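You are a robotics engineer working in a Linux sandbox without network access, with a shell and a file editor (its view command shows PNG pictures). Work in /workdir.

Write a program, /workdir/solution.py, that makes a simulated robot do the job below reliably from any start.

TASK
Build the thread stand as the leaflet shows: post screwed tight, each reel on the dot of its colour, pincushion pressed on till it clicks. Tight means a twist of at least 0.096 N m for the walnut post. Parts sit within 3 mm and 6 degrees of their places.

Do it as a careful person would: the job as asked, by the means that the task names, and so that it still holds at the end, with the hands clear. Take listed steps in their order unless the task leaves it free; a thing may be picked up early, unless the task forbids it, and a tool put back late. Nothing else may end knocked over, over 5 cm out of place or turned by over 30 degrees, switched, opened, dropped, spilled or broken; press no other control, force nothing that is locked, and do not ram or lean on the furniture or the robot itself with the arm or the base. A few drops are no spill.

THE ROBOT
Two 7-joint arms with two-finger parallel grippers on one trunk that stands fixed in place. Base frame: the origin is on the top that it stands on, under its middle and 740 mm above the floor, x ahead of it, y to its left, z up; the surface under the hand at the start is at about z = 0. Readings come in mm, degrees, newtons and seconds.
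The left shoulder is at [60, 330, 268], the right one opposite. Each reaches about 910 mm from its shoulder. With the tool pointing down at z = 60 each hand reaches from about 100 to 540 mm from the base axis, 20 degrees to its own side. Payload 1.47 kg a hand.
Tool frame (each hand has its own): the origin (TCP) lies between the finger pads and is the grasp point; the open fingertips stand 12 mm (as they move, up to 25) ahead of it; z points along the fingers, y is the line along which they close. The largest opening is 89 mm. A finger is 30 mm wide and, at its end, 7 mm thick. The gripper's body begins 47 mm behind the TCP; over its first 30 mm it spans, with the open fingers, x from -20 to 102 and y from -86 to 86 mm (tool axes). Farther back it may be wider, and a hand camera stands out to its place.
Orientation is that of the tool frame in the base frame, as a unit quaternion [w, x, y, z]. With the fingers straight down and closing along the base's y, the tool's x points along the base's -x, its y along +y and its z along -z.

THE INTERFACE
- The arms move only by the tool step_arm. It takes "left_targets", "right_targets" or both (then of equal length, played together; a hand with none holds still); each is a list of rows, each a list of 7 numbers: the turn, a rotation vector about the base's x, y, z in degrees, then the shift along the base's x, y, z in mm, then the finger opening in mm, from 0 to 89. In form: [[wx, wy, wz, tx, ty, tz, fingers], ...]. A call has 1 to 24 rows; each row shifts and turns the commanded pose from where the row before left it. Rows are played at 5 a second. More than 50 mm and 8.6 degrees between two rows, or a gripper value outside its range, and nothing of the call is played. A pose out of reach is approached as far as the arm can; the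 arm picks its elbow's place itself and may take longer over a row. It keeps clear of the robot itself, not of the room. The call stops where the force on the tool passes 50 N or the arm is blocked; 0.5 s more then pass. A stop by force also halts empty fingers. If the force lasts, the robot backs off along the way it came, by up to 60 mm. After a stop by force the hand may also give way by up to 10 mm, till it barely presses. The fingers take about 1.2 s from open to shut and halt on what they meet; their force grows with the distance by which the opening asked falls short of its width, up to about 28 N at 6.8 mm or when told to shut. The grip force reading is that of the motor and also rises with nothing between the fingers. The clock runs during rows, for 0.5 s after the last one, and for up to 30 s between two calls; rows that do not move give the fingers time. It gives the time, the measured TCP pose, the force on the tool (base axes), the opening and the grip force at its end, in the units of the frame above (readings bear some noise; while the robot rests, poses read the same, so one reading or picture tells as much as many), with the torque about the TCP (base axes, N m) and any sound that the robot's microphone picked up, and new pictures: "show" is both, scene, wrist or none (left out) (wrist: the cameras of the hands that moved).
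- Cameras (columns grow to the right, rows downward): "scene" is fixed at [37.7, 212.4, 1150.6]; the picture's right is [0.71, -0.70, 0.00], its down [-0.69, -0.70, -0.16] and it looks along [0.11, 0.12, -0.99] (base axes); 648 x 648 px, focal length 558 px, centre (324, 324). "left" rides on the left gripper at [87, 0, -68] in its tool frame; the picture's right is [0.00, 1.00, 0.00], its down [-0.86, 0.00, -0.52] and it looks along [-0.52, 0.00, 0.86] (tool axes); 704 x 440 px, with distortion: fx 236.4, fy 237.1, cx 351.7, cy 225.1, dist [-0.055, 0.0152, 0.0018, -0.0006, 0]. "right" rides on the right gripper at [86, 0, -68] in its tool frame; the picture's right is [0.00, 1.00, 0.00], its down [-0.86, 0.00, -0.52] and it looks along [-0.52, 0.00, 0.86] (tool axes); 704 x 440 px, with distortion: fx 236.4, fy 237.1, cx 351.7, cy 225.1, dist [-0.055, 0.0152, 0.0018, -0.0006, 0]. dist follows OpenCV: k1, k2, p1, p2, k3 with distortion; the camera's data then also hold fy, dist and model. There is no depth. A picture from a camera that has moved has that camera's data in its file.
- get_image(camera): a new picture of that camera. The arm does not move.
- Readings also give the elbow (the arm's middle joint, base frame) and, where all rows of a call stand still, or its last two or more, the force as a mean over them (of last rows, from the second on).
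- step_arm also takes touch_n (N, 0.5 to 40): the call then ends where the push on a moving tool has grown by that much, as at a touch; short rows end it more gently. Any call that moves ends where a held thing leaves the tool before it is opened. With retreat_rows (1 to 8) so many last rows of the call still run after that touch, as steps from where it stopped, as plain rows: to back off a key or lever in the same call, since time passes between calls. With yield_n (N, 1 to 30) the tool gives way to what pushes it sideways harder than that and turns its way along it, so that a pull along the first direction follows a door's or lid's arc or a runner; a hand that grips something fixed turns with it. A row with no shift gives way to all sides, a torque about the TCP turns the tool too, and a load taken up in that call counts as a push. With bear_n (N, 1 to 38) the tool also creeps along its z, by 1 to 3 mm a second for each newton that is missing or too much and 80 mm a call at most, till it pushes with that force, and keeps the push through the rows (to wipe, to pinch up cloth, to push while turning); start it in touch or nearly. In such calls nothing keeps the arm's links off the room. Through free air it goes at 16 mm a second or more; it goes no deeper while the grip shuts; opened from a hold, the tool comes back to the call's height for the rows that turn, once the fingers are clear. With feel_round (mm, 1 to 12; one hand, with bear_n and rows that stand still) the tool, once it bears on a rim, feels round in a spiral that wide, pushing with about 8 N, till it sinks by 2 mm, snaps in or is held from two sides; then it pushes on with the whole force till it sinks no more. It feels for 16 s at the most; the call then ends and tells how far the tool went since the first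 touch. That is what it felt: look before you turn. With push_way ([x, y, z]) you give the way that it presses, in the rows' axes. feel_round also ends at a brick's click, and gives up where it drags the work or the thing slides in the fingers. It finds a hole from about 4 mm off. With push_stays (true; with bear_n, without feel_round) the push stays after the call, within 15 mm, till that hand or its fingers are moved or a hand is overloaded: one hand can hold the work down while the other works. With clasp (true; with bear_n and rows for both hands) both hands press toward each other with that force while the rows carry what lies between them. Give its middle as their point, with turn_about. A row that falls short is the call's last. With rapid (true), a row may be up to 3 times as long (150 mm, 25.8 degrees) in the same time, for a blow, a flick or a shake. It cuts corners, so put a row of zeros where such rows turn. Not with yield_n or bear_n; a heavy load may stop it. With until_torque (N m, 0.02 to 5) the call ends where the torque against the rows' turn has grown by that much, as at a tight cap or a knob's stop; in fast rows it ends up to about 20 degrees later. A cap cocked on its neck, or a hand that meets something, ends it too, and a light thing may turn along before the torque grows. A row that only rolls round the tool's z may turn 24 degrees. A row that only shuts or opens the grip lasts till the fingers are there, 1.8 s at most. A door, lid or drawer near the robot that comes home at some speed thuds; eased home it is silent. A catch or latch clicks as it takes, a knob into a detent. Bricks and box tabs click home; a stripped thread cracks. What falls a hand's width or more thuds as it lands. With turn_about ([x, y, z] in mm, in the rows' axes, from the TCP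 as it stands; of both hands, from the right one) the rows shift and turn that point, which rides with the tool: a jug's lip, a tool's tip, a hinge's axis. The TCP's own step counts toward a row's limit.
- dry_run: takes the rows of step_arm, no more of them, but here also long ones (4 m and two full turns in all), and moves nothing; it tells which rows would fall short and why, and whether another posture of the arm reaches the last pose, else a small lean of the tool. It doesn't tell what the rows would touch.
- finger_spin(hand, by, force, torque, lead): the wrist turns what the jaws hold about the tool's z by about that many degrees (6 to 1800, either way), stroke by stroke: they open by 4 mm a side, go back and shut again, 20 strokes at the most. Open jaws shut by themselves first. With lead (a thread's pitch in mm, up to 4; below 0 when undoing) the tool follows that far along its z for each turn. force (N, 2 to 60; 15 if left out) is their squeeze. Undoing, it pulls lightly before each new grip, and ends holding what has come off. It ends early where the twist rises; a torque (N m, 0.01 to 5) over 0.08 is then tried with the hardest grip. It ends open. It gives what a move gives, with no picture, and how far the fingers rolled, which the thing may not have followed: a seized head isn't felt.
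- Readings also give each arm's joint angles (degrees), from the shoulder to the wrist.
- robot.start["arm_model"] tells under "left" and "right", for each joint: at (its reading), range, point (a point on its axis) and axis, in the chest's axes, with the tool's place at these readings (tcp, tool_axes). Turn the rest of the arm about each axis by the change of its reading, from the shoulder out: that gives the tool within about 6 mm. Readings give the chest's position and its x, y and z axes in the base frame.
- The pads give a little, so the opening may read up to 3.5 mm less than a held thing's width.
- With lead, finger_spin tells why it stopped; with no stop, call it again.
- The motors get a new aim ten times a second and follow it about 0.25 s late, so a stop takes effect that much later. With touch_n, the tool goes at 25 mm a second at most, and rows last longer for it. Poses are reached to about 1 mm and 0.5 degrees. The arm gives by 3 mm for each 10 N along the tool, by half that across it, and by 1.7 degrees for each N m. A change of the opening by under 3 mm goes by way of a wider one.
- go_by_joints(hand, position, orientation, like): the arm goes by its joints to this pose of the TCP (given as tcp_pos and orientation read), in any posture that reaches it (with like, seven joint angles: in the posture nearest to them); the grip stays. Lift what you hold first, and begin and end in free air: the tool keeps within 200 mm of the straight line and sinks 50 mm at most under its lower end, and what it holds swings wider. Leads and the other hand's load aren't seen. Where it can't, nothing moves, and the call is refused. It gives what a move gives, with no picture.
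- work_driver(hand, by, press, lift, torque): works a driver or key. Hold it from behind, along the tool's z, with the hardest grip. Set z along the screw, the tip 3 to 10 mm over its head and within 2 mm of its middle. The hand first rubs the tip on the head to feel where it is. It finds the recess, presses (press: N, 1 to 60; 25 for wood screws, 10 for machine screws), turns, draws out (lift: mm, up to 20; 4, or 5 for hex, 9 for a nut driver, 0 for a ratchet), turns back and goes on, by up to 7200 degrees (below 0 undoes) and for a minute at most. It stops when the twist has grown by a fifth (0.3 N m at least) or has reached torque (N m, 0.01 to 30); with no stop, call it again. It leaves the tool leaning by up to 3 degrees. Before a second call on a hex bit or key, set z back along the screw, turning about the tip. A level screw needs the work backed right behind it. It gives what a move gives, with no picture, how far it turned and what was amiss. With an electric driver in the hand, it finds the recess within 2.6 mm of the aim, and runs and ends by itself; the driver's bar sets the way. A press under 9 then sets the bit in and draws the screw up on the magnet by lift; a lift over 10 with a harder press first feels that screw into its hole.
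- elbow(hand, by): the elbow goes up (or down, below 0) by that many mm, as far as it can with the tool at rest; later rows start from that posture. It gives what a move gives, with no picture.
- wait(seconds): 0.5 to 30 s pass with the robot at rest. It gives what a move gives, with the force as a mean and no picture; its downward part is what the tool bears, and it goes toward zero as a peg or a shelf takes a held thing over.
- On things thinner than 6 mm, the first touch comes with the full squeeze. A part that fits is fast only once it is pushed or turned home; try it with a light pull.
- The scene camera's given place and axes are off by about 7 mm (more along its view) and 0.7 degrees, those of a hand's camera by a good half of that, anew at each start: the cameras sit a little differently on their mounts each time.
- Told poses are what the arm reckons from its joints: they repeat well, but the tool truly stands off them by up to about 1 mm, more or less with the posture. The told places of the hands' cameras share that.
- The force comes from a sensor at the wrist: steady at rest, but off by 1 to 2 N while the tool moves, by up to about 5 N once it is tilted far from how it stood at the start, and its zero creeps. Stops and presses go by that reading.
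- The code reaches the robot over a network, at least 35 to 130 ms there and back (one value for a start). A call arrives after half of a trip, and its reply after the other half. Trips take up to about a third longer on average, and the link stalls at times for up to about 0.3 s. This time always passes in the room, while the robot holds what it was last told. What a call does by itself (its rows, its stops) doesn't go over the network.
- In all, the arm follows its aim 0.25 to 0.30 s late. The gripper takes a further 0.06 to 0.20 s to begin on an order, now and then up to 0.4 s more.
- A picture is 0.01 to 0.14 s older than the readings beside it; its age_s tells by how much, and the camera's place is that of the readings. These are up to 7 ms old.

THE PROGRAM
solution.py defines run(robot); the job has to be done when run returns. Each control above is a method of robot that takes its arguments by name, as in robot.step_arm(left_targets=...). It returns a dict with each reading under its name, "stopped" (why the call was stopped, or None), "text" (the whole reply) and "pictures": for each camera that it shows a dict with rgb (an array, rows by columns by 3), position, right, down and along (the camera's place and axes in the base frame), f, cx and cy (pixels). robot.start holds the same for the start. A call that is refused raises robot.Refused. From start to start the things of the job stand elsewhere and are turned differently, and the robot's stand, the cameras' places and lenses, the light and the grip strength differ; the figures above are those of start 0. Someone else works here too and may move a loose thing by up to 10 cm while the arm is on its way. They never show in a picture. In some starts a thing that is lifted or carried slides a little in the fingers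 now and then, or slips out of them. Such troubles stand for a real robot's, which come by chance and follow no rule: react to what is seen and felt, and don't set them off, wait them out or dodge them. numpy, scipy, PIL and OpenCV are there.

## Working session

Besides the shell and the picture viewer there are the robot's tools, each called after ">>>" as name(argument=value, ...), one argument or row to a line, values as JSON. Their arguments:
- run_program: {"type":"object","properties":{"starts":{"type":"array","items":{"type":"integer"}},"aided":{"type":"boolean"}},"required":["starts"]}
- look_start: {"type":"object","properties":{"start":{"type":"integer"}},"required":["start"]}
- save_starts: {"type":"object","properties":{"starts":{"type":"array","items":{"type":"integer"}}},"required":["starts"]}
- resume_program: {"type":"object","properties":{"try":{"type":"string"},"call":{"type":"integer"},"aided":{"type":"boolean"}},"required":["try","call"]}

Start 0 reads:
t: 0.0
left_tcp_pos: [329.4, 465.5, 351.6]
left_orientation: [-0.001, -0.001, 1.0, -0.001]
left_ft_force: [0.0, 0.0, 0.0]
left_moment: [0.0, 0.0, 0.0]
left_gripper_width: 88.8
left_grasp_force: 0.0
left_joint angles: [-54.2, -36.6, 18.7, 126.9, 11.0, 88.4, 140.8]
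left_elbow: [-4.9, 211.1, 532.9]
right_tcp_pos: [463.5, 6.3, 341.4]
right_orientation: [0.001, 0.0, 1.0, 0.001]
right_ft_force: [0.0, 0.0, 0.0]
right_moment: [0.0, 0.0, 0.0]
right_gripper_width: 88.8
right_grasp_force: 0.1
right_joint angles: [30.6, 9.5, 10.4, 86.9, -1.7, 83.6, -139.0]
right_elbow: [140.8, -271.0, 548.1]
chest position: [-0.0, -0.1, 268.0]
chest axes: [[1.0, -0.0002, 0.0], [0.0002, 1.0, 0.0], [0.0, 0.0, 1.0]]
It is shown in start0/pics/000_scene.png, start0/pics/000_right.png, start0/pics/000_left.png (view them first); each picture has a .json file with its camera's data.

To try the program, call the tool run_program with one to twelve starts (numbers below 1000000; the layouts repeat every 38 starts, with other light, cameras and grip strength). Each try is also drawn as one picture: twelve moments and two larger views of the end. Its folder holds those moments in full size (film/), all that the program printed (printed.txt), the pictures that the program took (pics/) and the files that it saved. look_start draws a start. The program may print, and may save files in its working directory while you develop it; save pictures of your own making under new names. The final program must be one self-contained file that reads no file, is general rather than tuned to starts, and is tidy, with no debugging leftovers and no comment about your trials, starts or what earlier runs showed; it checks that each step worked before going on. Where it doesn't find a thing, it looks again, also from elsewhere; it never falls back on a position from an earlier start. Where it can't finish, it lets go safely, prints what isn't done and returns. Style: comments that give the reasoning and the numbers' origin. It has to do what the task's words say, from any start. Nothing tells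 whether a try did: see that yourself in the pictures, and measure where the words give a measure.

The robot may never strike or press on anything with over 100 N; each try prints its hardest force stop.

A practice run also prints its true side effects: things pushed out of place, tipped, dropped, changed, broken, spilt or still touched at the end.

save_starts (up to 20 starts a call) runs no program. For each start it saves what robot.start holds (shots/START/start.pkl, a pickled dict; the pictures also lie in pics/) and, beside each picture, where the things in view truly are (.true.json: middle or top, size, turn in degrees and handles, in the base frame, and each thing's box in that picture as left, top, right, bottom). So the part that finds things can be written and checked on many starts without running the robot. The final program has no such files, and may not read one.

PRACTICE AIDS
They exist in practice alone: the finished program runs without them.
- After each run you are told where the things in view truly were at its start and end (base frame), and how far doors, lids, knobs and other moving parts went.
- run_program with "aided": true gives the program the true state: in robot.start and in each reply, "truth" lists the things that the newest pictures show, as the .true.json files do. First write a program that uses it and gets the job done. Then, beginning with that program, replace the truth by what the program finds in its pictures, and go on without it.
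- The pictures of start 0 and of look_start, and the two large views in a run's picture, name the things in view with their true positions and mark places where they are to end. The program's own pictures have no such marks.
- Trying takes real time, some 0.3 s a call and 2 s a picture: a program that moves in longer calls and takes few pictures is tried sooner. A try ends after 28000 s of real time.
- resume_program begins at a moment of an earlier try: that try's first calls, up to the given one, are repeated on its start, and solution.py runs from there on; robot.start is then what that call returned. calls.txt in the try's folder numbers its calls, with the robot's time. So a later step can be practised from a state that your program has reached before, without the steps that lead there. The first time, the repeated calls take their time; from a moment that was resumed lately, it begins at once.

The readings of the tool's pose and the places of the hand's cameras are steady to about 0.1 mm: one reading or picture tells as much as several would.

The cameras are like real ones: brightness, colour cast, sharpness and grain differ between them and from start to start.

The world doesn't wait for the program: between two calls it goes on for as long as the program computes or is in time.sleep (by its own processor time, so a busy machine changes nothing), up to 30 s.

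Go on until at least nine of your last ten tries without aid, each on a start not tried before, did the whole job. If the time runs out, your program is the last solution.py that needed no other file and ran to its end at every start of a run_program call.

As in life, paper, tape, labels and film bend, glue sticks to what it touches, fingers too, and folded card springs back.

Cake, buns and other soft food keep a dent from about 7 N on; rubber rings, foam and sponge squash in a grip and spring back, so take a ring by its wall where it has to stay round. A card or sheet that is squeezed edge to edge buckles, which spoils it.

```bash
cd /workdir; ls -laR . | head -60; cat start0/pics/*.json; nproc; free -g; python3 -c "import cv2, scipy, numpy, sys; print(cv2.__version__, scipy.__version__, numpy.__version__, sys.version)"
```

```text
.:
total 16
drwxr-xr-x  4 agent agent 4096 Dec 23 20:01 .
drwxr-xr-x 22 root  root  4096 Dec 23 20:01 ..
drwxr-xr-x  2 agent agent 4096 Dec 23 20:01 pics
drwxr-xr-x  3 agent agent 4096 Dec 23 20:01 start0

./pics:
total 8
drwxr-xr-x 2 agent agent 4096 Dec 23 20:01 .
drwxr-xr-x 4 agent agent 4096 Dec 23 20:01 ..

./start0:
total 12
drwxr-xr-x 3 agent agent 4096 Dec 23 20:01 .
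drwxr-xr-x 4 agent agent 4096 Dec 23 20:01 ..
drwxr-xr-x 2 agent agent 4096 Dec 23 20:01 pics

./start0/pics:
total 1632
drwxr-xr-x 2 agent agent   4096 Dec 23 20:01 .
drwxr-xr-x 3 agent agent   4096 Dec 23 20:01 ..
-rw-r--r-- 1 agent agent    272 Jan  1  1970 000_left.json
-rw-r--r-- 1 agent agent 485135 Jan  1  1970 000_left.png
-rw-r--r-- 1 agent agent    268 Jan  1  1970 000_right.json
-rw-r--r-- 1 agent agent 490739 Jan  1  1970 000_right.png
-rw-r--r-- 1 agent agent    194 Jan  1  1970 000_scene.json
-rw-r--r-- 1 agent agent 669576 Jan  1  1970 000_scene.png
{"position": [242.4, 467.0, 420.7], "right": [-0.0011, 1.0, -0.0012], "down": [0.8558, 0.0016, 0.5172], "along": [0.5172, -0.0004, -0.8558], "f": 236.4, "cx": 351.7, "cy": 225.1, "fy": 237.1, "dist": [-0.055, 0.0152, 0.0018, -0.0006, 0], "model": "radial", "age_s": 0.043}{"position": [376.2, 6.2, 409.2], "right": [0.0009, 1.0, 0.0023], "down": [0.8545, -0.0019, 0.5195], "along": [0.5195, 0.0015, -0.8545], "f": 236.4, "cx": 351.7, "cy": 225.1, "fy": 237.1, "dist": [-0.055, 0.0152, 0.0018, -0.0006, 0], "model": "radial", "age_s": 0.022}{"position": [37.7, 212.4, 1150.6], "right": [0.7121, -0.7021, 0.0], "down": [-0.6928, -0.7026, -0.1624], "along": [0.114, 0.1156, -0.9867], "f": 558.5, "cx": 324.0, "cy": 324.0, "age_s": 0.103}2
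               total        used        free      shared  buff/cache   available
Mem:               3           0           3           0           0           3
Swap:              0           0           0
4.12.0 1.16.1 2.3.5 3.13.15 (main, Aug  5 2026, 12:25:43) [GCC 15.3.0]
```

View /workdir/start0/pics/000_scene.png

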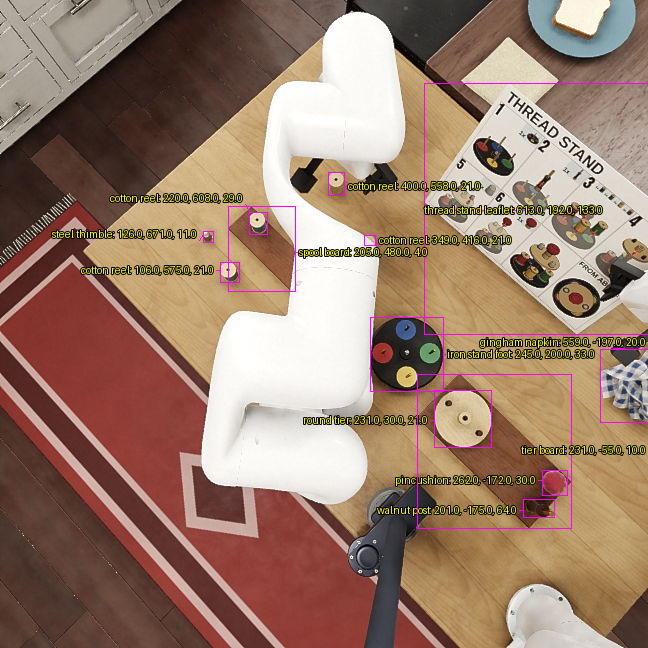

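View /workdir/start0/pics/000_right.png

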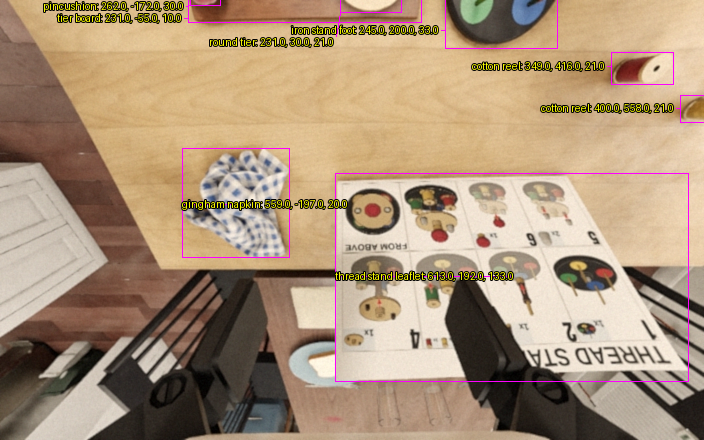

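View /workdir/start0/pics/000_left.png

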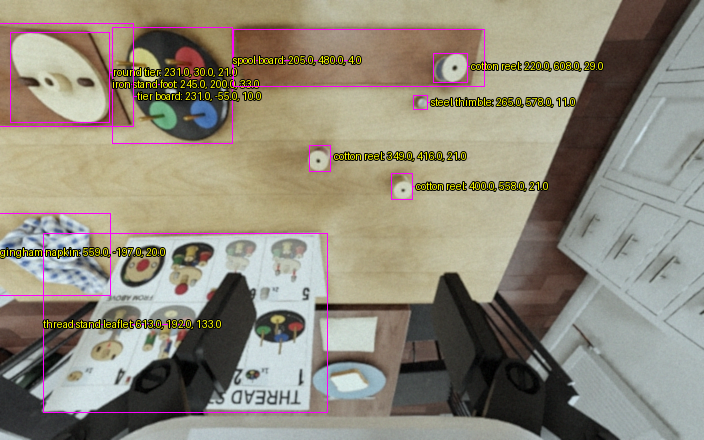

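>>> save_starts(
  starts=[0,1,2,3,4,5,6,7,8,9,10,11,12,13,14,15,16,17,18,19],
)

```text
shots/0: start.pkl, pics/000_scene.true.json, pics/000_right.true.json, pics/000_left.true.json
shots/1: start.pkl, pics/000_scene.true.json, pics/000_right.true.json, pics/000_left.true.json
shots/2: start.pkl, pics/000_scene.true.json, pics/000_right.true.json, pics/000_left.true.json
shots/3: start.pkl, pics/000_scene.true.json, pics/000_right.true.json, pics/000_left.true.json
shots/4: start.pkl, pics/000_scene.true.json, pics/000_right.true.json, pics/000_left.true.json
shots/5: start.pkl, pics/000_scene.true.json, pics/000_right.true.json, pics/000_left.true.json
shots/6: start.pkl, pics/000_scene.true.json, pics/000_right.true.json, pics/000_left.true.json
shots/7: start.pkl, pics/000_scene.true.json, pics/000_right.true.json, pics/000_left.true.json
shots/8: start.pkl, pics/000_scene.true.json, pics/000_right.true.json, pics/000_left.true.json
shots/9: start.pkl, pics/000_scene.true.json, pics/000_right.true.json, pics/000_left.true.json
shots/10: start.pkl, pics/000_scene.true.json, pics/000_right.true.json, pics/000_left.true.json
shots/11: start.pkl, pics/000_scene.true.json, pics/000_right.true.json, pics/000_left.true.json
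shots/12: start.pkl, pics/000_scene.true.json, pics/000_right.true.json, pics/000_left.true.json
shots/13: start.pkl, pics/000_scene.true.json, pics/000_right.true.json, pics/000_left.true.json
shots/14: start.pkl, pics/000_scene.true.json, pics/000_right.true.json, pics/000_left.true.json
shots/15: start.pkl, pics/000_scene.true.json, pics/000_right.true.json, pics/000_left.true.json
shots/16: start.pkl, pics/000_scene.true.json, pics/000_right.true.json, pics/000_left.true.json
shots/17: start.pkl, pics/000_scene.true.json, pics/000_right.true.json, pics/000_left.true.json
shots/18: start.pkl, pics/000_scene.true.json, pics/000_right.true.json, pics/000_left.true.json
shots/19: start.pkl, pics/000_scene.true.json, pics/000_right.true.json, pics/000_left.true.json
```

```bash
cd /workdir; python3 -c "
from PIL import Image
im=Image.open('start0/pics/000_scene.png').crop((410,70,648,350)).resize((238*4,280*4),Image.LANCZOS); im.save('/tmp/a.png')"
```

```text
(no output)
```

>>> save_starts(
  starts=[20,21,22,23,24,25,26,27,28,29,30,31,32,33,34,35,36,37],
)

```text
shots/20: start.pkl, pics/000_scene.true.json, pics/000_right.true.json, pics/000_left.true.json
shots/21: start.pkl, pics/000_scene.true.json, pics/000_right.true.json, pics/000_left.true.json
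shots/22: start.pkl, pics/000_scene.true.json, pics/000_right.true.json, pics/000_left.true.json
shots/23: start.pkl, pics/000_scene.true.json, pics/000_right.true.json, pics/000_left.true.json
shots/24: start.pkl, pics/000_scene.true.json, pics/000_right.true.json, pics/000_left.true.json
shots/25: start.pkl, pics/000_scene.true.json, pics/000_right.true.json, pics/000_left.true.json
shots/26: start.pkl, pics/000_scene.true.json, pics/000_right.true.json, pics/000_left.true.json
shots/27: start.pkl, pics/000_scene.true.json, pics/000_right.true.json, pics/000_left.true.json
shots/28: start.pkl, pics/000_scene.true.json, pics/000_right.true.json, pics/000_left.true.json
shots/29: start.pkl, pics/000_scene.true.json, pics/000_right.true.json, pics/000_left.true.json
shots/30: start.pkl, pics/000_scene.true.json, pics/000_right.true.json, pics/000_left.true.json
shots/31: start.pkl, pics/000_scene.true.json, pics/000_right.true.json, pics/000_left.true.json
shots/32: start.pkl, pics/000_scene.true.json, pics/000_right.true.json, pics/000_left.true.json
shots/33: start.pkl, pics/000_scene.true.json, pics/000_right.true.json, pics/000_left.true.json
shots/34: start.pkl, pics/000_scene.true.json, pics/000_right.true.json, pics/000_left.true.json
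shots/35: start.pkl, pics/000_scene.true.json, pics/000_right.true.json, pics/000_left.true.json
shots/36: start.pkl, pics/000_scene.true.json, pics/000_right.true.json, pics/000_left.true.json
shots/37: start.pkl, pics/000_scene.true.json, pics/000_right.true.json, pics/000_left.true.json
```

View /tmp/a.png

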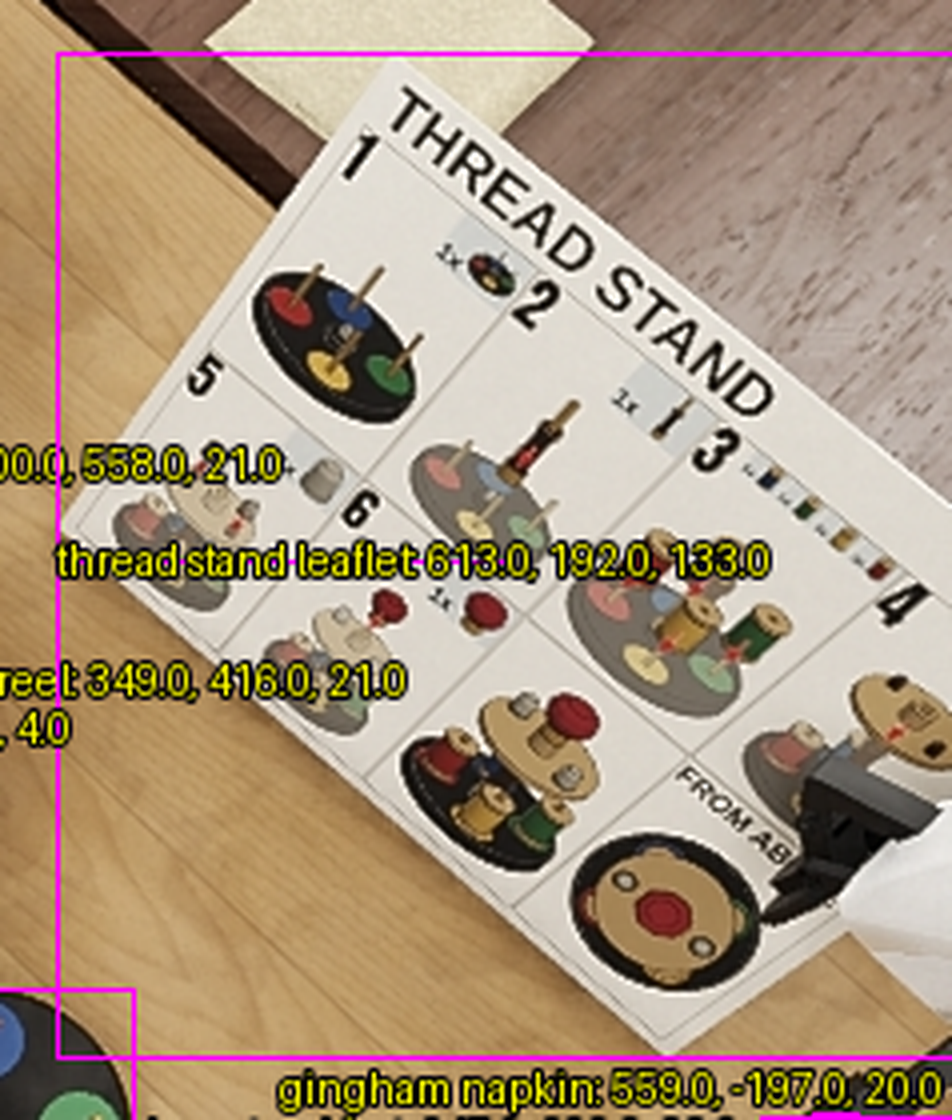

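```bash
cd /workdir; ls shots/0 shots/0/pics; cat shots/0/pics/*.true.json; python3 -c "
import pickle
s=pickle.load(open('shots/0/start.pkl','rb'))
for k,v in s.items():
    if k=='pictures':
        for c,p in v.items(): print(c,{a:(b if a!='rgb' else b.shape) for a,b in p.items()})
    else: print(k,repr(v))
"
```

```text
shots/0:
pics
start.pkl

shots/0/pics:
000_left.json
000_left.png
000_left.true.json
000_right.json
000_right.png
000_right.true.json
000_scene.json
000_scene.png
000_scene.true.json
{"time_s": 0.0, "things": [{"name": "iron stand foot", "centre": [245.0, 200.0, 33.0], "size": [152.0, 152.0, 66.0], "yaw": -90.0, "tilt": 0, "foot_top_z": [0.0, 66.0], "box": [112, 27, 232, 143]}, {"name": "cotton reel", "centre": [349.0, 416.0, 21.0], "size": [32.0, 32.0, 42.0], "yaw": 61.0, "tilt": 0, "foot_top_z": [0.0, 42.0], "box": [309, 145, 330, 171]}, {"name": "cotton reel", "centre": [400.0, 558.0, 21.0], "size": [32.0, 32.0, 42.0], "yaw": -20.0, "tilt": 0, "foot_top_z": [0.0, 42.0], "box": [391, 173, 412, 199]}, {"name": "cotton reel", "centre": [106.0, 575.0, 21.0], "size": [32.0, 32.0, 42.0], "yaw": -124.0, "tilt": 0, "foot_top_z": [0.0, 42.0]}, {"name": "cotton reel", "centre": [220.0, 608.0, 29.0], "size": [32.0, 32.0, 42.0], "yaw": -168.0, "tilt": 0, "foot_top_z": [8.0, 50.0], "box": [433, 53, 467, 82]}, {"name": "round tier", "centre": [231.0, 30.0, 21.0], "size": [112.0, 112.0, 25.0], "yaw": -90.0, "tilt": 0, "foot_top_z": [8.0, 33.0], "box": [10, 32, 109, 122]}, {"name": "steel thimble", "centre": [126.0, 671.0, 11.0], "size": [19.0, 19.0, 22.0], "yaw": -79.0, "tilt": 0, "foot_top_z": [0.0, 22.0]}, {"name": "steel thimble", "centre": [265.0, 578.0, 11.0], "size": [19.0, 19.0, 22.0], "yaw": -98.0, "tilt": 0, "foot_top_z": [0.0, 22.0], "box": [413, 95,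 427, 109]}, {"name": "walnut post", "centre": [201.0, -175.0, 64.0], "size": [24.0, 24.0, 112.0], "yaw": -90.0, "tilt": 0, "foot_top_z": [8.0, 120.0]}, {"name": "pincushion", "centre": [262.0, -172.0, 30.0], "size": [46.0, 46.0, 44.0], "yaw": -125.0, "tilt": 0, "foot_top_z": [8.0, 52.0]}, {"name": "thread stand leaflet", "centre": [613.0, 192.0, 133.0], "size": [420.0, 193.0, 265.0], "yaw": -88.0, "tilt": 0, "foot_top_z": [0.0, 265.0], "box": [43, 233, 327, 412]}, {"name": "spool board", "centre": [205.0, 480.0, 4.0], "size": [350.0, 70.0, 8.0], "yaw": -90.0, "tilt": 0, "foot_top_z": [0.0, 8.0], "box": [233, 29, 484, 86]}, {"name": "gingham napkin", "centre": [559.0, -197.0, 20.0], "corners": [[679.0, -135.0, 7.0], [502.0, -105.0, 2.0], [490.0, -236.0, 3.0], [606.0, -317.0, 5.0]], "top_z": 65.0, "own_corners": [[464.0, -145.0, 1.0], [502.0, -244.0, 1.0], [565.0, -322.0, 1.0], [677.0, -142.0, 2.0]], "lies_open": 0.23, "box": [-3, 213, 110, 295]}, {"name": "tier board", "centre": [231.0, -55.0, 10.0], "size": [300.0, 125.0, 20.0], "yaw": -90.0, "tilt": 0, "foot_top_z": [0.0, 20.0], "box": [-25, 23, 133, 126]}]}{"time_s": 0.0, "things": [{"name": "iron stand foot", "centre": [245.0, 200.0, 33.0], "size": [152.0, 152.0, 66.0], "yaw": -90.0, "tilt": 0, "foot_top_z": [0.0, 66.0], "box": [445, -3, 557, 48]}, {"name": "cotton reel", "centre": [349.0, 416.0, 21.0], "size": [32.0, 32.0, 42.0], "yaw": 61.0, "tilt": 0, "foot_top_z": [0.0, 42.0], "box": [611, 52, 673, 84]}, {"name": "cotton reel", "centre": [400.0, 558.0, 21.0], "size": [32.0, 32.0, 42.0], "yaw": -20.0, "tilt": 0, "foot_top_z": [0.0, 42.0], "box": [680, 95, 720, 122]}, {"name": "cotton reel", "centre": [106.0, 575.0, 21.0], "size": [32.0, 32.0, 42.0], "yaw": -124.0, "tilt": 0, "foot_top_z": [0.0, 42.0]}, {"name": "cotton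 reel", "centre": [220.0, 608.0, 29.0], "size": [32.0, 32.0, 42.0], "yaw": -168.0, "tilt": 0, "foot_top_z": [8.0, 50.0]}, {"name": "round tier", "centre": [231.0, 30.0, 21.0], "size": [112.0, 112.0, 25.0], "yaw": -90.0, "tilt": 0, "foot_top_z": [8.0, 33.0], "box": [340, -4, 401, 12]}, {"name": "steel thimble", "centre": [126.0, 671.0, 11.0], "size": [19.0, 19.0, 22.0], "yaw": -79.0, "tilt": 0, "foot_top_z": [0.0, 22.0]}, {"name": "steel thimble", "centre": [265.0, 578.0, 11.0], "size": [19.0, 19.0, 22.0], "yaw": -98.0, "tilt": 0, "foot_top_z": [0.0, 22.0]}, {"name": "walnut post", "centre": [201.0, -175.0, 64.0], "size": [24.0, 24.0, 112.0], "yaw": -90.0, "tilt": 0, "foot_top_z": [8.0, 120.0]}, {"name": "pincushion", "centre": [262.0, -172.0, 30.0], "size": [46.0, 46.0, 44.0], "yaw": -125.0, "tilt": 0, "foot_top_z": [8.0, 52.0], "box": [190, -3, 220, 5]}, {"name": "thread stand leaflet", "centre": [613.0, 192.0, 133.0], "size": [420.0, 193.0, 265.0], "yaw": -88.0, "tilt": 0, "foot_top_z": [0.0, 265.0], "box": [335, 173, 688, 381]}, {"name": "spool board", "centre": [205.0, 480.0, 4.0], "size": [350.0, 70.0, 8.0], "yaw": -90.0, "tilt": 0, "foot_top_z": [0.0, 8.0]}, {"name": "gingham napkin", "centre": [559.0, -197.0, 20.0], "corners": [[679.0, -135.0, 7.0], [502.0, -105.0, 2.0], [490.0, -236.0, 3.0], [606.0, -317.0, 5.0]], "top_z": 65.0, "own_corners": [[464.0, -145.0, 1.0], [502.0, -244.0, 1.0], [565.0, -322.0, 1.0], [677.0, -142.0, 2.0]], "lies_open": 0.23, "box": [182, 148, 289, 257]}, {"name": "tier board", "centre": [231.0, -55.0, 10.0], "size": [300.0, 125.0, 20.0], "yaw": -90.0, "tilt": 0, "foot_top_z": [0.0, 20.0], "box": [188, -3, 421, 22]}]}{"time_s": 0.0, "things": [{"name": "iron stand foot", "centre": [245.0, 200.0, 33.0], "size": [152.0, 152.0, 66.0], "yaw":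 -90.0, "tilt": 0, "foot_top_z": [0.0, 66.0], "box": [370, 317, 443, 391]}, {"name": "cotton reel", "centre": [349.0, 416.0, 21.0], "size": [32.0, 32.0, 42.0], "yaw": 61.0, "tilt": 0, "foot_top_z": [0.0, 42.0], "box": [364, 235, 375, 245]}, {"name": "cotton reel", "centre": [400.0, 558.0, 21.0], "size": [32.0, 32.0, 42.0], "yaw": -20.0, "tilt": 0, "foot_top_z": [0.0, 42.0], "box": [328, 172, 344, 195]}, {"name": "cotton reel", "centre": [106.0, 575.0, 21.0], "size": [32.0, 32.0, 42.0], "yaw": -124.0, "tilt": 0, "foot_top_z": [0.0, 42.0], "box": [220, 262, 239, 282]}, {"name": "cotton reel", "centre": [220.0, 608.0, 29.0], "size": [32.0, 32.0, 42.0], "yaw": -168.0, "tilt": 0, "foot_top_z": [8.0, 50.0], "box": [249, 212, 267, 234]}, {"name": "round tier", "centre": [231.0, 30.0, 21.0], "size": [112.0, 112.0, 25.0], "yaw": -90.0, "tilt": 0, "foot_top_z": [8.0, 33.0], "box": [434, 390, 491, 447]}, {"name": "steel thimble", "centre": [126.0, 671.0, 11.0], "size": [19.0, 19.0, 22.0], "yaw": -79.0, "tilt": 0, "foot_top_z": [0.0, 22.0], "box": [203, 231, 213, 242]}, {"name": "steel thimble", "centre": [265.0, 578.0, 11.0], "size": [19.0, 19.0, 22.0], "yaw": -98.0, "tilt": 0, "foot_top_z": [0.0, 22.0]}, {"name": "walnut post", "centre": [201.0, -175.0, 64.0], "size": [24.0, 24.0, 112.0], "yaw": -90.0, "tilt": 0, "foot_top_z": [8.0, 120.0], "box": [523, 499, 554, 517]}, {"name": "pincushion", "centre": [262.0, -172.0, 30.0], "size": [46.0, 46.0, 44.0], "yaw": -125.0, "tilt": 0, "foot_top_z": [8.0, 52.0], "box": [542, 470, 567, 495]}, {"name": "thread stand leaflet", "centre": [613.0, 192.0, 133.0], "size": [420.0, 193.0, 265.0], "yaw": -88.0, "tilt": 0, "foot_top_z": [0.0, 265.0], "box": [424, 83, 648, 334]}, {"name": "spool board", "centre": [205.0, 480.0, 4.0], "size": [350.0, 70.0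, 8.0], "yaw": -90.0, "tilt": 0, "foot_top_z": [0.0, 8.0], "box": [228, 206, 295, 291]}, {"name": "gingham napkin", "centre": [559.0, -197.0, 20.0], "corners": [[679.0, -135.0, 7.0], [502.0, -105.0, 2.0], [490.0, -236.0, 3.0], [606.0, -317.0, 5.0]], "top_z": 65.0, "own_corners": [[464.0, -145.0, 1.0], [502.0, -244.0, 1.0], [565.0, -322.0, 1.0], [677.0, -142.0, 2.0]], "lies_open": 0.23, "box": [600, 349, 648, 422]}, {"name": "tier board", "centre": [231.0, -55.0, 10.0], "size": [300.0, 125.0, 20.0], "yaw": -90.0, "tilt": 0, "foot_top_z": [0.0, 20.0], "box": [417, 374, 571, 528]}]}stopped None
text 't: 0.0\nleft_tcp_pos: [329.4, 465.5, 351.6]\nleft_orientation: [-0.001, -0.001, 1.0, -0.001]\nleft_ft_force: [0.0, 0.0, 0.0]\nleft_moment: [0.0, 0.0, 0.0]\nleft_gripper_width: 88.8\nleft_grasp_force: 0.0\nleft_joint angles: [-54.2, -36.6, 18.7, 126.9, 11.0, 88.4, 140.8]\nleft_elbow: [-4.9, 211.1, 532.9]\nright_tcp_pos: [463.5, 6.3, 341.4]\nright_orientation: [0.001, 0.0, 1.0, 0.001]\nright_ft_force: [0.0, 0.0, 0.0]\nright_moment: [0.0, 0.0, 0.0]\nright_gripper_width: 88.8\nright_grasp_force: 0.1\nright_joint angles: [30.6, 9.5, 10.4, 86.9, -1.7, 83.6, -139.0]\nright_elbow: [140.8, -271.0, 548.1]\nchest position: [-0.0, -0.1, 268.0]\nchest axes: [[1.0, -0.0002, 0.0], [0.0002, 1.0, 0.0], [0.0, 0.0, 1.0]]'
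t 0.0
left_tcp_pos [329.4, 465.5, 351.6]
left_orientation [-0.001, -0.001, 1.0, -0.001]
left_ft_force [0.0, 0.0, 0.0]
left_moment [0.0, 0.0, 0.0]
left_gripper_width 88.8
left_grasp_force 0.0
left_joint angles [-54.2, -36.6, 18.7, 126.9, 11.0, 88.4, 140.8]
left_elbow [-4.9, 211.1, 532.9]
right_tcp_pos [463.5, 6.3, 341.4]
right_orientation [0.001, 0.0, 1.0, 0.001]
right_ft_force [0.0, 0.0, 0.0]
right_moment [0.0, 0.0, 0.0]
right_gripper_width 88.8
right_grasp_force 0.1
right_joint angles [30.6, 9.5, 10.4, 86.9, -1.7, 83.6, -139.0]
right_elbow [140.8, -271.0, 548.1]
chest position [-0.0, -0.1, 268.0]
chest axes [[1.0, -0.0002, 0.0], [0.0002, 1.0, 0.0], [0.0, 0.0, 1.0]]
scene {'position': array([  37.7,  212.4, 1150.6]), 'right': array([ 0.7121, -0.7021,  0.    ]), 'down': array([-0.6928, -0.7026, -0.1624]), 'along': array([ 0.114 ,  0.1156, -0.9867]), 'f': 558.5, 'cx': 324.0, 'cy': 324.0, 'age_s': 0.103, 'rgb': (648, 648, 3)}
right {'position': array([376.2,   6.2, 409.2]), 'right': array([9.0e-04, 1.0e+00, 2.3e-03]), 'down': array([ 0.8545, -0.0019,  0.5195]), 'along': array([ 0.5195,  0.0015, -0.8545]), 'f': 236.4, 'cx': 351.7, 'cy': 225.1, 'fy': 237.1, 'dist': array([-0.055 ,  0.0152,  0.0018, -0.0006,  0.    ]), 'model': 'radial', 'age_s': 0.022, 'rgb': (440, 704, 3)}
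left {'position': array([242.4, 467. , 420.7]), 'right': array([-0.0011,  1.    , -0.0012]), 'down': array([0.8558, 0.0016, 0.5172]), 'along': array([ 5.172e-01, -4.000e-04, -8.558e-01]), 'f': 236.4, 'cx': 351.7, 'cy': 225.1, 'fy': 237.1, 'dist': array([-0.055 ,  0.0152,  0.0018, -0.0006,  0.    ]), 'model': 'radial', 'age_s': 0.043, 'rgb': (440, 704, 3)}
arm_model {'left': {'at': [-54.2, -36.58, 18.71, 126.89, 11.05, 88.37, 140.77], 'range': [[-175.0, 175.0], [-116.0, 118.0], [-175.0, 175.0], [-3.0, 181.0], [-175.0, 175.0], [-95.0, 178.0], [-175.0, 175.0]], 'point': [[60.0, 330.0, 0.0], [60.0, 330.0, 0.0], [-42.1, 188.4, 235.3], [-5.1, 210.9, 265.0], [270.9, 417.9, 330.5], [270.9, 417.9, 330.5], [329.5, 465.9, 233.4]], 'axis': [[0.0, 0.0, -1.0], [-0.8111, 0.5849, 0.0], [0.3486, 0.4834, -0.803], [-0.6176, 0.7629, 0.1911], [-0.7731, -0.6335, 0.0305], [-0.6338, 0.7735, -0.0004], [0.0014, 0.0017, 1.0]], 'slides': [False, False, False, False, False, False, False], 'tcp': [329.3, 465.7, 83.6], 'tool_axes': [[-1.0, -0.0017, 0.0014], [-0.0017, 1.0, -0.0017], [-0.0014, -0.0017, -1.0]]}, 'right': {'at': [30.56, 9.54, 10.39, 86.87, -1.71, 83.63, -138.99], 'range': [[-175.0, 175.0], [-116.0, 118.0], [-175.0, 175.0], [-3.0, 181.0], [-175.0, 175.0], [-95.0, 178.0], [-175.0, 175.0]], 'point': [[60.0, -330.0, 0.0], [60.0, -330.0, 0.0], [101.8, -305.3, 289.0], [140.9, -271.3, 280.4], [405.7, -44.1, 320.1], [405.7, -44.1, 320.1], [463.2, 5.9, 223.3]], 'axis': [[0.0, 0.0, 1.0], [-0.5084, 0.8611, 0.0], [0.1427, 0.0843, 0.9862], [-0.6533, 0.7565, 0.0299], [0.7502, 0.6521, -0.1089], [-0.656, 0.7547, 0.0002], [0.0014, 0.0015, -1.0]], 'slides': [False, False, False, False, False, False, False], 'tcp': [463.4, 6.1, 73.5], 'tool_axes': [[-1.0, 0.0002, -0.0014], [0.0002, 1.0, 0.0015], [0.0014, 0.0015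, -1.0]]}}
```

```bash
cd /workdir; python3 -c "
import json
for s in range(38):
    t=json.load(open(f'shots/{s}/pics/000_scene.true.json'))['things']
    print('--',s)
    print('; '.join(f\"{x['name'].split()[-1]} {[int(v) for v in x['centre']]} {int(x.get('yaw',0))}\"+(f\" tilt{x['tilt']}\" if x.get('tilt') else '') for x in t))
"
python3 -c "
import json,collections
c=collections.Counter()
for s in range(38):
    t=json.load(open(f'/workdir/shots/{s}/pics/000_scene.true.json'))['things']
    for x in t: c[(x['name'],str(x.get('size')))]+=1
for k,v in sorted(c.items()): print(k,v)
"
python3 -c "
from PIL import Image
for k in range(4):
    im=Image.new('RGB',(648*3,648*3))
    for i in range(9):
        s=k*9+i
        im.paste(Image.open(f'/workdir/shots/{s}/pics/000_scene.png'),((i%3)*648,(i//3)*648))
    im.save(f'/tmp/m{k}.png')
"
```

```text
-- 0
foot [245, 200, 33] -90; reel [349, 416, 21] 61; reel [400, 558, 21] -20; reel [106, 575, 21] -124; reel [220, 608, 29] -168; tier [231, 30, 21] -90; thimble [126, 671, 11] -79; thimble [265, 578, 11] -98; post [201, -175, 64] -90; pincushion [262, -172, 30] -125; leaflet [613, 192, 133] -88; board [205, 480, 4] -90; napkin [559, -197, 20] 0; board [231, -55, 10] -90
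-- 1
foot [245, 200, 33] -90; reel [340, 643, 21] 146; reel [316, 527, 21] 125; reel [84, 670, 21] 148; reel [286, 419, 21] -124; tier [231, 30, 21] -90; thimble [207, 673, 11] 91; thimble [135, 614, 11] 43; post [201, -175, 64] -90; pincushion [162, -286, 22] -144; leaflet [610, 244, 133] -90; board [231, -55, 10] -90; napkin [559, -197, 20] 0; board [205, 480, 4] -90
-- 2
foot [500, -55, 33] 0; reel [272, -27, 21] -91; reel [130, -24, 15] -7 tilt90; reel [218, 11, 21] -2; reel [495, -219, 21] 176; tier [670, -69, 21] 0; thimble [4, -200, 11] 169; thimble [63, -201, 11] 58; post [875, -99, 64] 0; pincushion [776, -16, 30] -88; leaflet [586, 305, 133] 3; board [220, -95, 4] 0; board [755, -69, 10] 0
-- 3
foot [245, 200, 33] -90; reel [396, 564, 21] -29; reel [-6, 599, 21] 119; reel [88, 621, 21] 5; reel [315, 396, 21] -98; tier [231, 30, 21] -90; thimble [146, 716, 11] 121; thimble [188, 544, 19] 134; post [201, -175, 64] -90; pincushion [21, -168, 22] -116; leaflet [617, 284, 133] -89; napkin [559, -197, 20] 0; board [231, -55, 10] -90; board [205, 480, 4] -90
-- 4
foot [500, -55, 33] 0; reel [383, 35, 21] 69; reel [351, -26, 21] 89; reel [169, -270, 21] -149; reel [369, -95, 29] 0; tier [670, -69, 21] 0; thimble [94, -190, 11] 72; thimble [161, 85, 11] 70; post [875, -99, 64] 0; pincushion [784, -203, 22] 118; leaflet [553, 309, 133] 1; board [755, -69, 10] 0; board [220, -95, 4] 0
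-- 5
foot [195, -250, 33] -90; reel [240, -119, 21] 57; reel [54, 106, 21] 163; reel [156, 109, 29] -15; reel [273, -48, 21] 99; tier [181, -420, 21] -90; thimble [235, 27, 11] 133; thimble [291, -110, 11] -9; pincushion [64, -652, 22] -164; leaflet [557, -214, 133] -89; napkin [509, -647, 20] 0; board [181, -505, 10] -90; board [155, 30, 4] -90; napkin [800, 10, 12] 0; napkin [800, -510, 12] 0
-- 6
foot [195, 150, 33] -90; reel [318, 532, 21] -42; reel [340, 443, 21] -62; reel [229, 269, 21] -19; reel [321, 382, 21] 1; tier [181, -20, 21] -90; thimble [230, 349, 11] -27; thimble [107, 507, 11] 74; post [151, -225, 64] -90; pincushion [286, -279, 22] 20; leaflet [558, 151, 133] -93; board [181, -105, 10] -90; napkin [509, -247, 20] 0; board [155, 430, 4] -90
-- 7
foot [245, 200, 33] -90; reel [84, 702, 21] -26; reel [32, 527, 21] -121; reel [293, 427, 21] -121; reel [356, 547, 21] -162; tier [231, 30, 21] -90; thimble [309, 353, 11] 10; thimble [119, 602, 11] 53; post [201, -175, 64] -90; pincushion [126, -159, 22] -177; leaflet [621, 204, 133] -90; board [231, -55, 10] -90; board [205, 480, 4] -90; napkin [559, -197, 20] 0
-- 8
foot [195, 150, 33] -90; reel [284, 447, 21] -113; reel [196, 692, 21] 98; reel [33, 582, 21] -31; reel [268, 320, 21] 102; tier [181, -20, 21] -90; thimble [220, 318, 11] -60; thimble [333, 386, 11] -34; post [151, -225, 64] -90; pincushion [225, -146, 30] 116; leaflet [555, 254, 133] -93; board [181, -105, 10] -90; board [155, 430, 4] -90
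-- 9
foot [245, 200, 33] -90; reel [369, 566, 21] 149; reel [195, 560, 29] 8; reel [12, 639, 21] -87; reel [390, 475, 21] 133; tier [231, 30, 21] -90; thimble [312, 614, 11] -40; thimble [336, 435, 11] -110; post [201, -175, 64] -90; pincushion [215, -254, 22] -13; leaflet [612, 180, 133] -92; napkin [559, -197, 20] 0; board [231, -55, 10] -90; board [205, 480, 4] -90
-- 10
foot [188, 162, 33] -91; reel [227, 283, 21] -176; reel [-14, 563, 21] -101; reel [58, 653, 21] 28; reel [333, 508, 21] -141; tier [181, -20, 21] -90; thimble [280, 306, 11] -10; thimble [296, 361, 11] -45; post [151, -225, 64] -90; pincushion [298, -75, 22] -180; leaflet [563, 232, 133] -90; napkin [509, -247, 20] 0; board [155, 430, 4] -90; board [181, -105, 10] -90; napkin [800, -110, 12] 0
-- 11
foot [208, 158, 33] -89; reel [388, 548, 21] 121; reel [125, 709, 21] -7; reel [308, 474, 21] -154; reel [333, 391, 21] 167; tier [181, -20, 21] -90; thimble [203, 610, 9] -64 tilt90; thimble [2, 558, 11] -55; post [151, -225, 64] -90; pincushion [261, -138, 22] -171; leaflet [564, 137, 133] -92; napkin [509, -247, 20] 0; board [181, -105, 10] -90; board [155, 430, 4] -90
-- 12
foot [245, 200, 33] -90; reel [275, 360, 21] 87; reel [180, 748, 21] -90; reel [385, 495, 21] -36; reel [309, 481, 21] -36; tier [231, 30, 21] -90; thimble [57, 643, 11] -171; thimble [150, 584, 9] 97 tilt90; pincushion [226, -295, 22] -51; leaflet [608, 223, 133] -91; napkin [559, -197, 20] 0; board [231, -55, 10] -90; board [205, 480, 4] -90
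-- 13
foot [195, 150, 33] -90; reel [144, 567, 29] -17; reel [-13, 524, 21] 160; reel [324, 676, 21] 104; reel [312, 438, 21] 54; tier [181, -20, 21] -90; thimble [233, 360, 11] 90; thimble [286, 360, 11] 64; post [151, -225, 64] -90; pincushion [223, -292, 22] 99; leaflet [558, 129, 133] -92; board [181, -105, 10] -90
-- 14
foot [255, -198, 33] -91; reel [339, -64, 21] -38; reel [49, 189, 21] 56; reel [216, 178, 29] 118; reel [348, 187, 21] 112; tier [231, -370, 21] -90; thimble [107, 187, 11] -93; thimble [158, 184, 11] 38; post [201, -575, 64] -90; board [205, 80, 4] -90; leaflet [605, -252, 133] -90; board [231, -455, 10] -90
-- 15
foot [546, -103, 33] -1; reel [150, 12, 21] -108; reel [319, 34, 21] -2; reel [290, -345, 21] 153; reel [286, -76, 21] 121; tier [720, -119, 21] 0; thimble [187, -50, 11] -37; thimble [420, 0, 11] 62; post [925, -149, 64] 0; pincushion [675, -23, 22] 175; board [805, -119, 10] 0; leaflet [551, 262, 133] 0; board [270, -145, 4] 0
-- 16
foot [245, 200, 33] -90; reel [401, 694, 21] 72; reel [96, 222, 21] -164; reel [242, 687, 16] 5 tilt90; reel [323, 542, 21] -71; tier [231, 30, 21] -90; thimble [11, 700, 11] -14; thimble [145, 603, 9] 87 tilt90; post [201, -175, 64] -90; pincushion [276, -114, 30] -59; leaflet [619, 193, 133] -91; board [231, -55, 10] -90; napkin [559, -197, 20] 0; board [205, 480, 4] -90
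-- 17
foot [195, 150, 33] -90; reel [297, 374, 21] -153; reel [236, 433, 21] 70; reel [156, 584, 29] 138; reel [274, 287, 21] 48; tier [181, -20, 21] -90; thimble [225, 294, 11] 178; thimble [180, 501, 19] -169; pincushion [218, -237, 30] 14; leaflet [555, 195, 133] -95; napkin [509, -247, 20] 0; board [155, 430, 4] -90; board [181, -105, 10] -90
-- 18
foot [245, 200, 33] -90; reel [395, 445, 21] -120; reel [352, 337, 21] 7; reel [131, 227, 21] 125; tier [301, -195, 20] 1 tilt7; thimble [274, 405, 11] 66; thimble [275, 562, 11] 158; post [201, -175, 64] -90; pincushion [282, -85, 30] -21; board [205, 480, 4] -90; leaflet [605, 240, 133] -86; board [231, -55, 10] -90
-- 19
foot [212, 158, 33] -93; reel [70, 146, 21] -63; reel [224, 679, 21] -112; reel [166, 568, 29] -39; reel [221, 383, 21] 6; tier [181, -20, 21] -90; thimble [270, 335, 11] 159; thimble [65, 639, 11] 14; post [151, -225, 64] -90; pincushion [209, -204, 30] 90; leaflet [557, 181, 133] -87; napkin [509, -247, 20] 0; board [155, 430, 4] -90; board [181, -105, 10] -90
-- 20
foot [265, 202, 33] -88; reel [399, 541, 21] -36; reel [314, 442, 21] 12; reel [303, 584, 21] -13; reel [290, 504, 21] -79; tier [231, 30, 21] -90; thimble [285, 383, 11] 165; thimble [221, 731, 11] 99; post [201, -175, 64] -90; pincushion [300, -269, 22] -54; leaflet [620, 239, 133] -90; board [205, 480, 4] -90; napkin [559, -197, 20] 0; board [231, -55, 10] -90
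-- 21
foot [245, 200, 33] -90; reel [338, 482, 21] 177; reel [99, 756, 21] 146; reel [306, 584, 21] 137; reel [95, 562, 21] 97; tier [305, -131, 19] 90 tilt7; thimble [186, 648, 19] -49; thimble [390, 635, 11] -6; post [201, -175, 64] -90; pincushion [236, -279, 22] 11; board [231, -55, 10] -90; leaflet [604, 225, 133] -90; napkin [559, -197, 20] 0; board [205, 480, 4] -90
-- 22
foot [489, -43, 33] 0; reel [304, -95, 29] 0; reel [269, 62, 21] 114; reel [146, -28, 21] -7; reel [351, 33, 21] 154; tier [670, -69, 21] 0; thimble [340, -31, 11] -95; thimble [242, 5, 11] 18; post [875, -99, 64] 0; pincushion [619, 36, 22] -179; leaflet [373, 308, 133] -2; board [220, -95, 4] 0
-- 23
foot [195, 150, 33] -90; reel [269, 450, 21] -173; reel [49, 506, 21] 34; reel [263, 326, 21] -17; reel [267, 265, 21] -171; tier [181, -20, 21] -90; thimble [30, 558, 11] -115; thimble [223, 633, 11] 154; post [151, -225, 64] -90; pincushion [229, -198, 30] 46; leaflet [567, 139, 133] -91; napkin [509, -247, 20] 0; board [181, -105, 10] -90; board [155, 430, 4] -90
-- 24
foot [195, 150, 33] -90; reel [265, 426, 21] 43; reel [59, 525, 21] -140; reel [335, 492, 21] -44; reel [261, 302, 21] -73; tier [181, -20, 21] -90; thimble [222, 503, 11] -36; thimble [383, 432, 11] -10; post [151, -225, 64] -90; pincushion [223, -252, 30] 136; leaflet [571, 182, 133] -90; napkin [509, -247, 20] 0
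-- 25
foot [195, -250, 33] -90; reel [230, 179, 21] 143; reel [37, 205, 21] 153; reel [300, -127, 21] 168; reel [248, -40, 21] 80; tier [181, -420, 21] -90; thimble [148, 120, 19] 71; thimble [137, 247, 11] -113; post [151, -625, 64] -90; pincushion [42, -726, 22] -55; napkin [509, -647, 20] 0; leaflet [554, -224, 133] -90; board [181, -505, 10] -90; board [155, 30, 4] -90; napkin [800, -510, 12] 0
-- 26
foot [245, 200, 33] -90; reel [330, 393, 21] 82; reel [294, 490, 21] 109; reel [358, 706, 21] 132; reel [205, 331, 29] -90; tier [231, 30, 21] -90; thimble [40, 664, 11] -116; thimble [16, 611, 11] 148; post [201, -175, 64] -90; pincushion [168, -283, 22] -133; leaflet [618, 160, 133] -91; napkin [559, -197, 20] 0; board [231, -55, 10] -90; board [205, 480, 4] -90
-- 27
foot [245, 200, 33] -90; reel [232, 652, 29] -115; reel [92, 543, 21] 180; reel [89, 651, 21] -45; tier [231, 30, 21] -90; thimble [308, 347, 11] 122; thimble [436, 477, 11] -160; post [201, -175, 64] -90; pincushion [317, -82, 22] 31; leaflet [617, 182, 133] -91; napkin [559, -197, 20] 0; board [205, 480, 4] -90; board [231, -55, 10] -90
-- 28
foot [277, 204, 33] -87; reel [281, 360, 21] -159; reel [345, 439, 21] -130; reel [311, 563, 21] -31; reel [90, 203, 21] -17; tier [231, 30, 21] -90; thimble [20, 544, 11] -166; thimble [16, 585, 11] -142; pincushion [320, -151, 19] 25 tilt70; napkin [559, -197, 20] 0; leaflet [623, 301, 133] -90; board [205, 480, 4] -90; board [231, -55, 10] -90
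-- 29
foot [245, 200, 33] -90; reel [288, 326, 21] -107; reel [66, 657, 21] -72; reel [384, 581, 21] -78; reel [65, 204, 21] 27; tier [231, 30, 21] -90; thimble [177, 537, 19] -145; thimble [274, 573, 11] -29; post [201, -175, 64] -90; pincushion [170, -122, 30] 8; leaflet [605, 169, 133] -91; board [231, -55, 10] -90; napkin [559, -197, 20] 0; board [205, 480, 4] -90
-- 30
foot [290, 209, 33] -90; reel [73, 624, 21] -112; reel [187, 583, 29] -40; reel [353, 389, 21] -153; reel [302, 638, 21] 123; tier [307, -119, 19] -90 tilt7; thimble [131, 637, 11] 92; thimble [377, 464, 11] 141; post [201, -175, 64] -90; pincushion [256, -256, 22] -13; leaflet [604, 216, 133] -87; napkin [559, -197, 20] 0; board [231, -55, 10] -90; board [205, 480, 4] -90
-- 31
foot [203, 157, 33] -88; reel [242, 443, 21] -164; reel [80, 518, 21] -168; reel [-7, 545, 21] -42; reel [227, 335, 21] 77; tier [181, -20, 21] -90; thimble [68, 579, 11] -138; thimble [312, 399, 11] 134; post [151, -225, 64] -90; pincushion [240, -129, 30] -69; leaflet [559, 154, 133] -88; board [181, -105, 10] -90
-- 32
foot [194, 156, 33] -92; reel [303, 393, 21] 111; reel [40, 687, 21] -21; reel [47, 515, 21] 168; reel [223, 410, 21] 83; tier [181, -20, 21] -90; thimble [255, 355, 11] 18; thimble [103, 527, 9] 89 tilt90; post [151, -225, 64] -90; pincushion [275, -157, 22] 56; leaflet [559, 144, 133] -89; board [181, -105, 10] -90; napkin [509, -247, 20] 0
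-- 33
foot [245, 200, 33] -90; reel [321, 329, 21] -88; reel [176, 628, 29] -156; reel [302, 386, 21] 160; reel [75, 186, 21] -35; tier [231, 30, 21] -90; thimble [316, 495, 11] -160; post [201, -175, 64] -90; pincushion [78, -213, 22] 32; leaflet [605, 220, 133] -93; board [205, 480, 4] -90; board [231, -55, 10] -90; napkin [559, -197, 20] 0
-- 34
foot [200, 162, 33] -90; reel [266, 313, 21] 136; reel [262, 408, 21] -118; reel [28, 186, 21] 10; reel [320, 576, 21] -166; tier [181, -20, 21] -90; thimble [38, 567, 11] -180; thimble [171, 489, 19] 48; post [151, -225, 64] -90; pincushion [55, -142, 22] -74; leaflet [566, 134, 133] -92; napkin [509, -247, 20] 0; board [181, -105, 10] -90; board [155, 430, 4] -90
-- 35
foot [492, -50, 33] 0; reel [109, 123, 21] -8; reel [342, -2, 21] -7; reel [269, 3, 21] -69; reel [163, -102, 29] -117; tier [820, 12, 19] -89 tilt6; thimble [132, -29, 11] 141; thimble [66, -212, 11] 80; post [875, -99, 64] 0; pincushion [652, 45, 22] -13; leaflet [515, 312, 133] 1; board [220, -95, 4] 0; board [755, -69, 10] 0
-- 36
foot [542, -72, 33] -1; reel [303, -67, 21] -140; reel [562, -258, 21] 16; reel [149, -154, 29] -166; reel [223, 48, 21] 165; tier [720, -119, 21] 0; thimble [273, -334, 11] 173; thimble [176, -36, 11] -164; post [925, -149, 64] 0; pincushion [887, -90, 30] -115; leaflet [550, 257, 133] -4; board [805, -119, 10] 0; board [270, -145, 4] 0
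-- 37
foot [289, 202, 33] -89; reel [21, 533, 21] 88; reel [325, 556, 21] -65; reel [204, 544, 29] -4; tier [231, 30, 21] -90; thimble [281, 629, 11] 25; thimble [379, 431, 11] -45; post [201, -175, 64] -90; pincushion [182, -297, 22] 41; board [231, -55, 10] -90; leaflet [604, 246, 133] -87; napkin [559, -197, 20] 0; board [205, 480, 4] -90
('cotton reel', '[32.0, 32.0, 42.0]') 149
('gingham napkin', 'None') 27
('iron stand foot', '[152.0, 152.0, 66.0]') 38
('lunch napkin', 'None') 4
('pincushion', '[46.0, 46.0, 44.0]') 37
('round tier', '[112.0, 112.0, 25.0]') 38
('spool board', '[350.0, 70.0, 8.0]') 34
('steel thimble', '[19.0, 19.0, 22.0]') 75
('thread stand leaflet', '[420.0, 193.0, 265.0]') 38
('tier board', '[300.0, 125.0, 20.0]') 36
('walnut post', '[24.0, 24.0, 112.0]') 34
```

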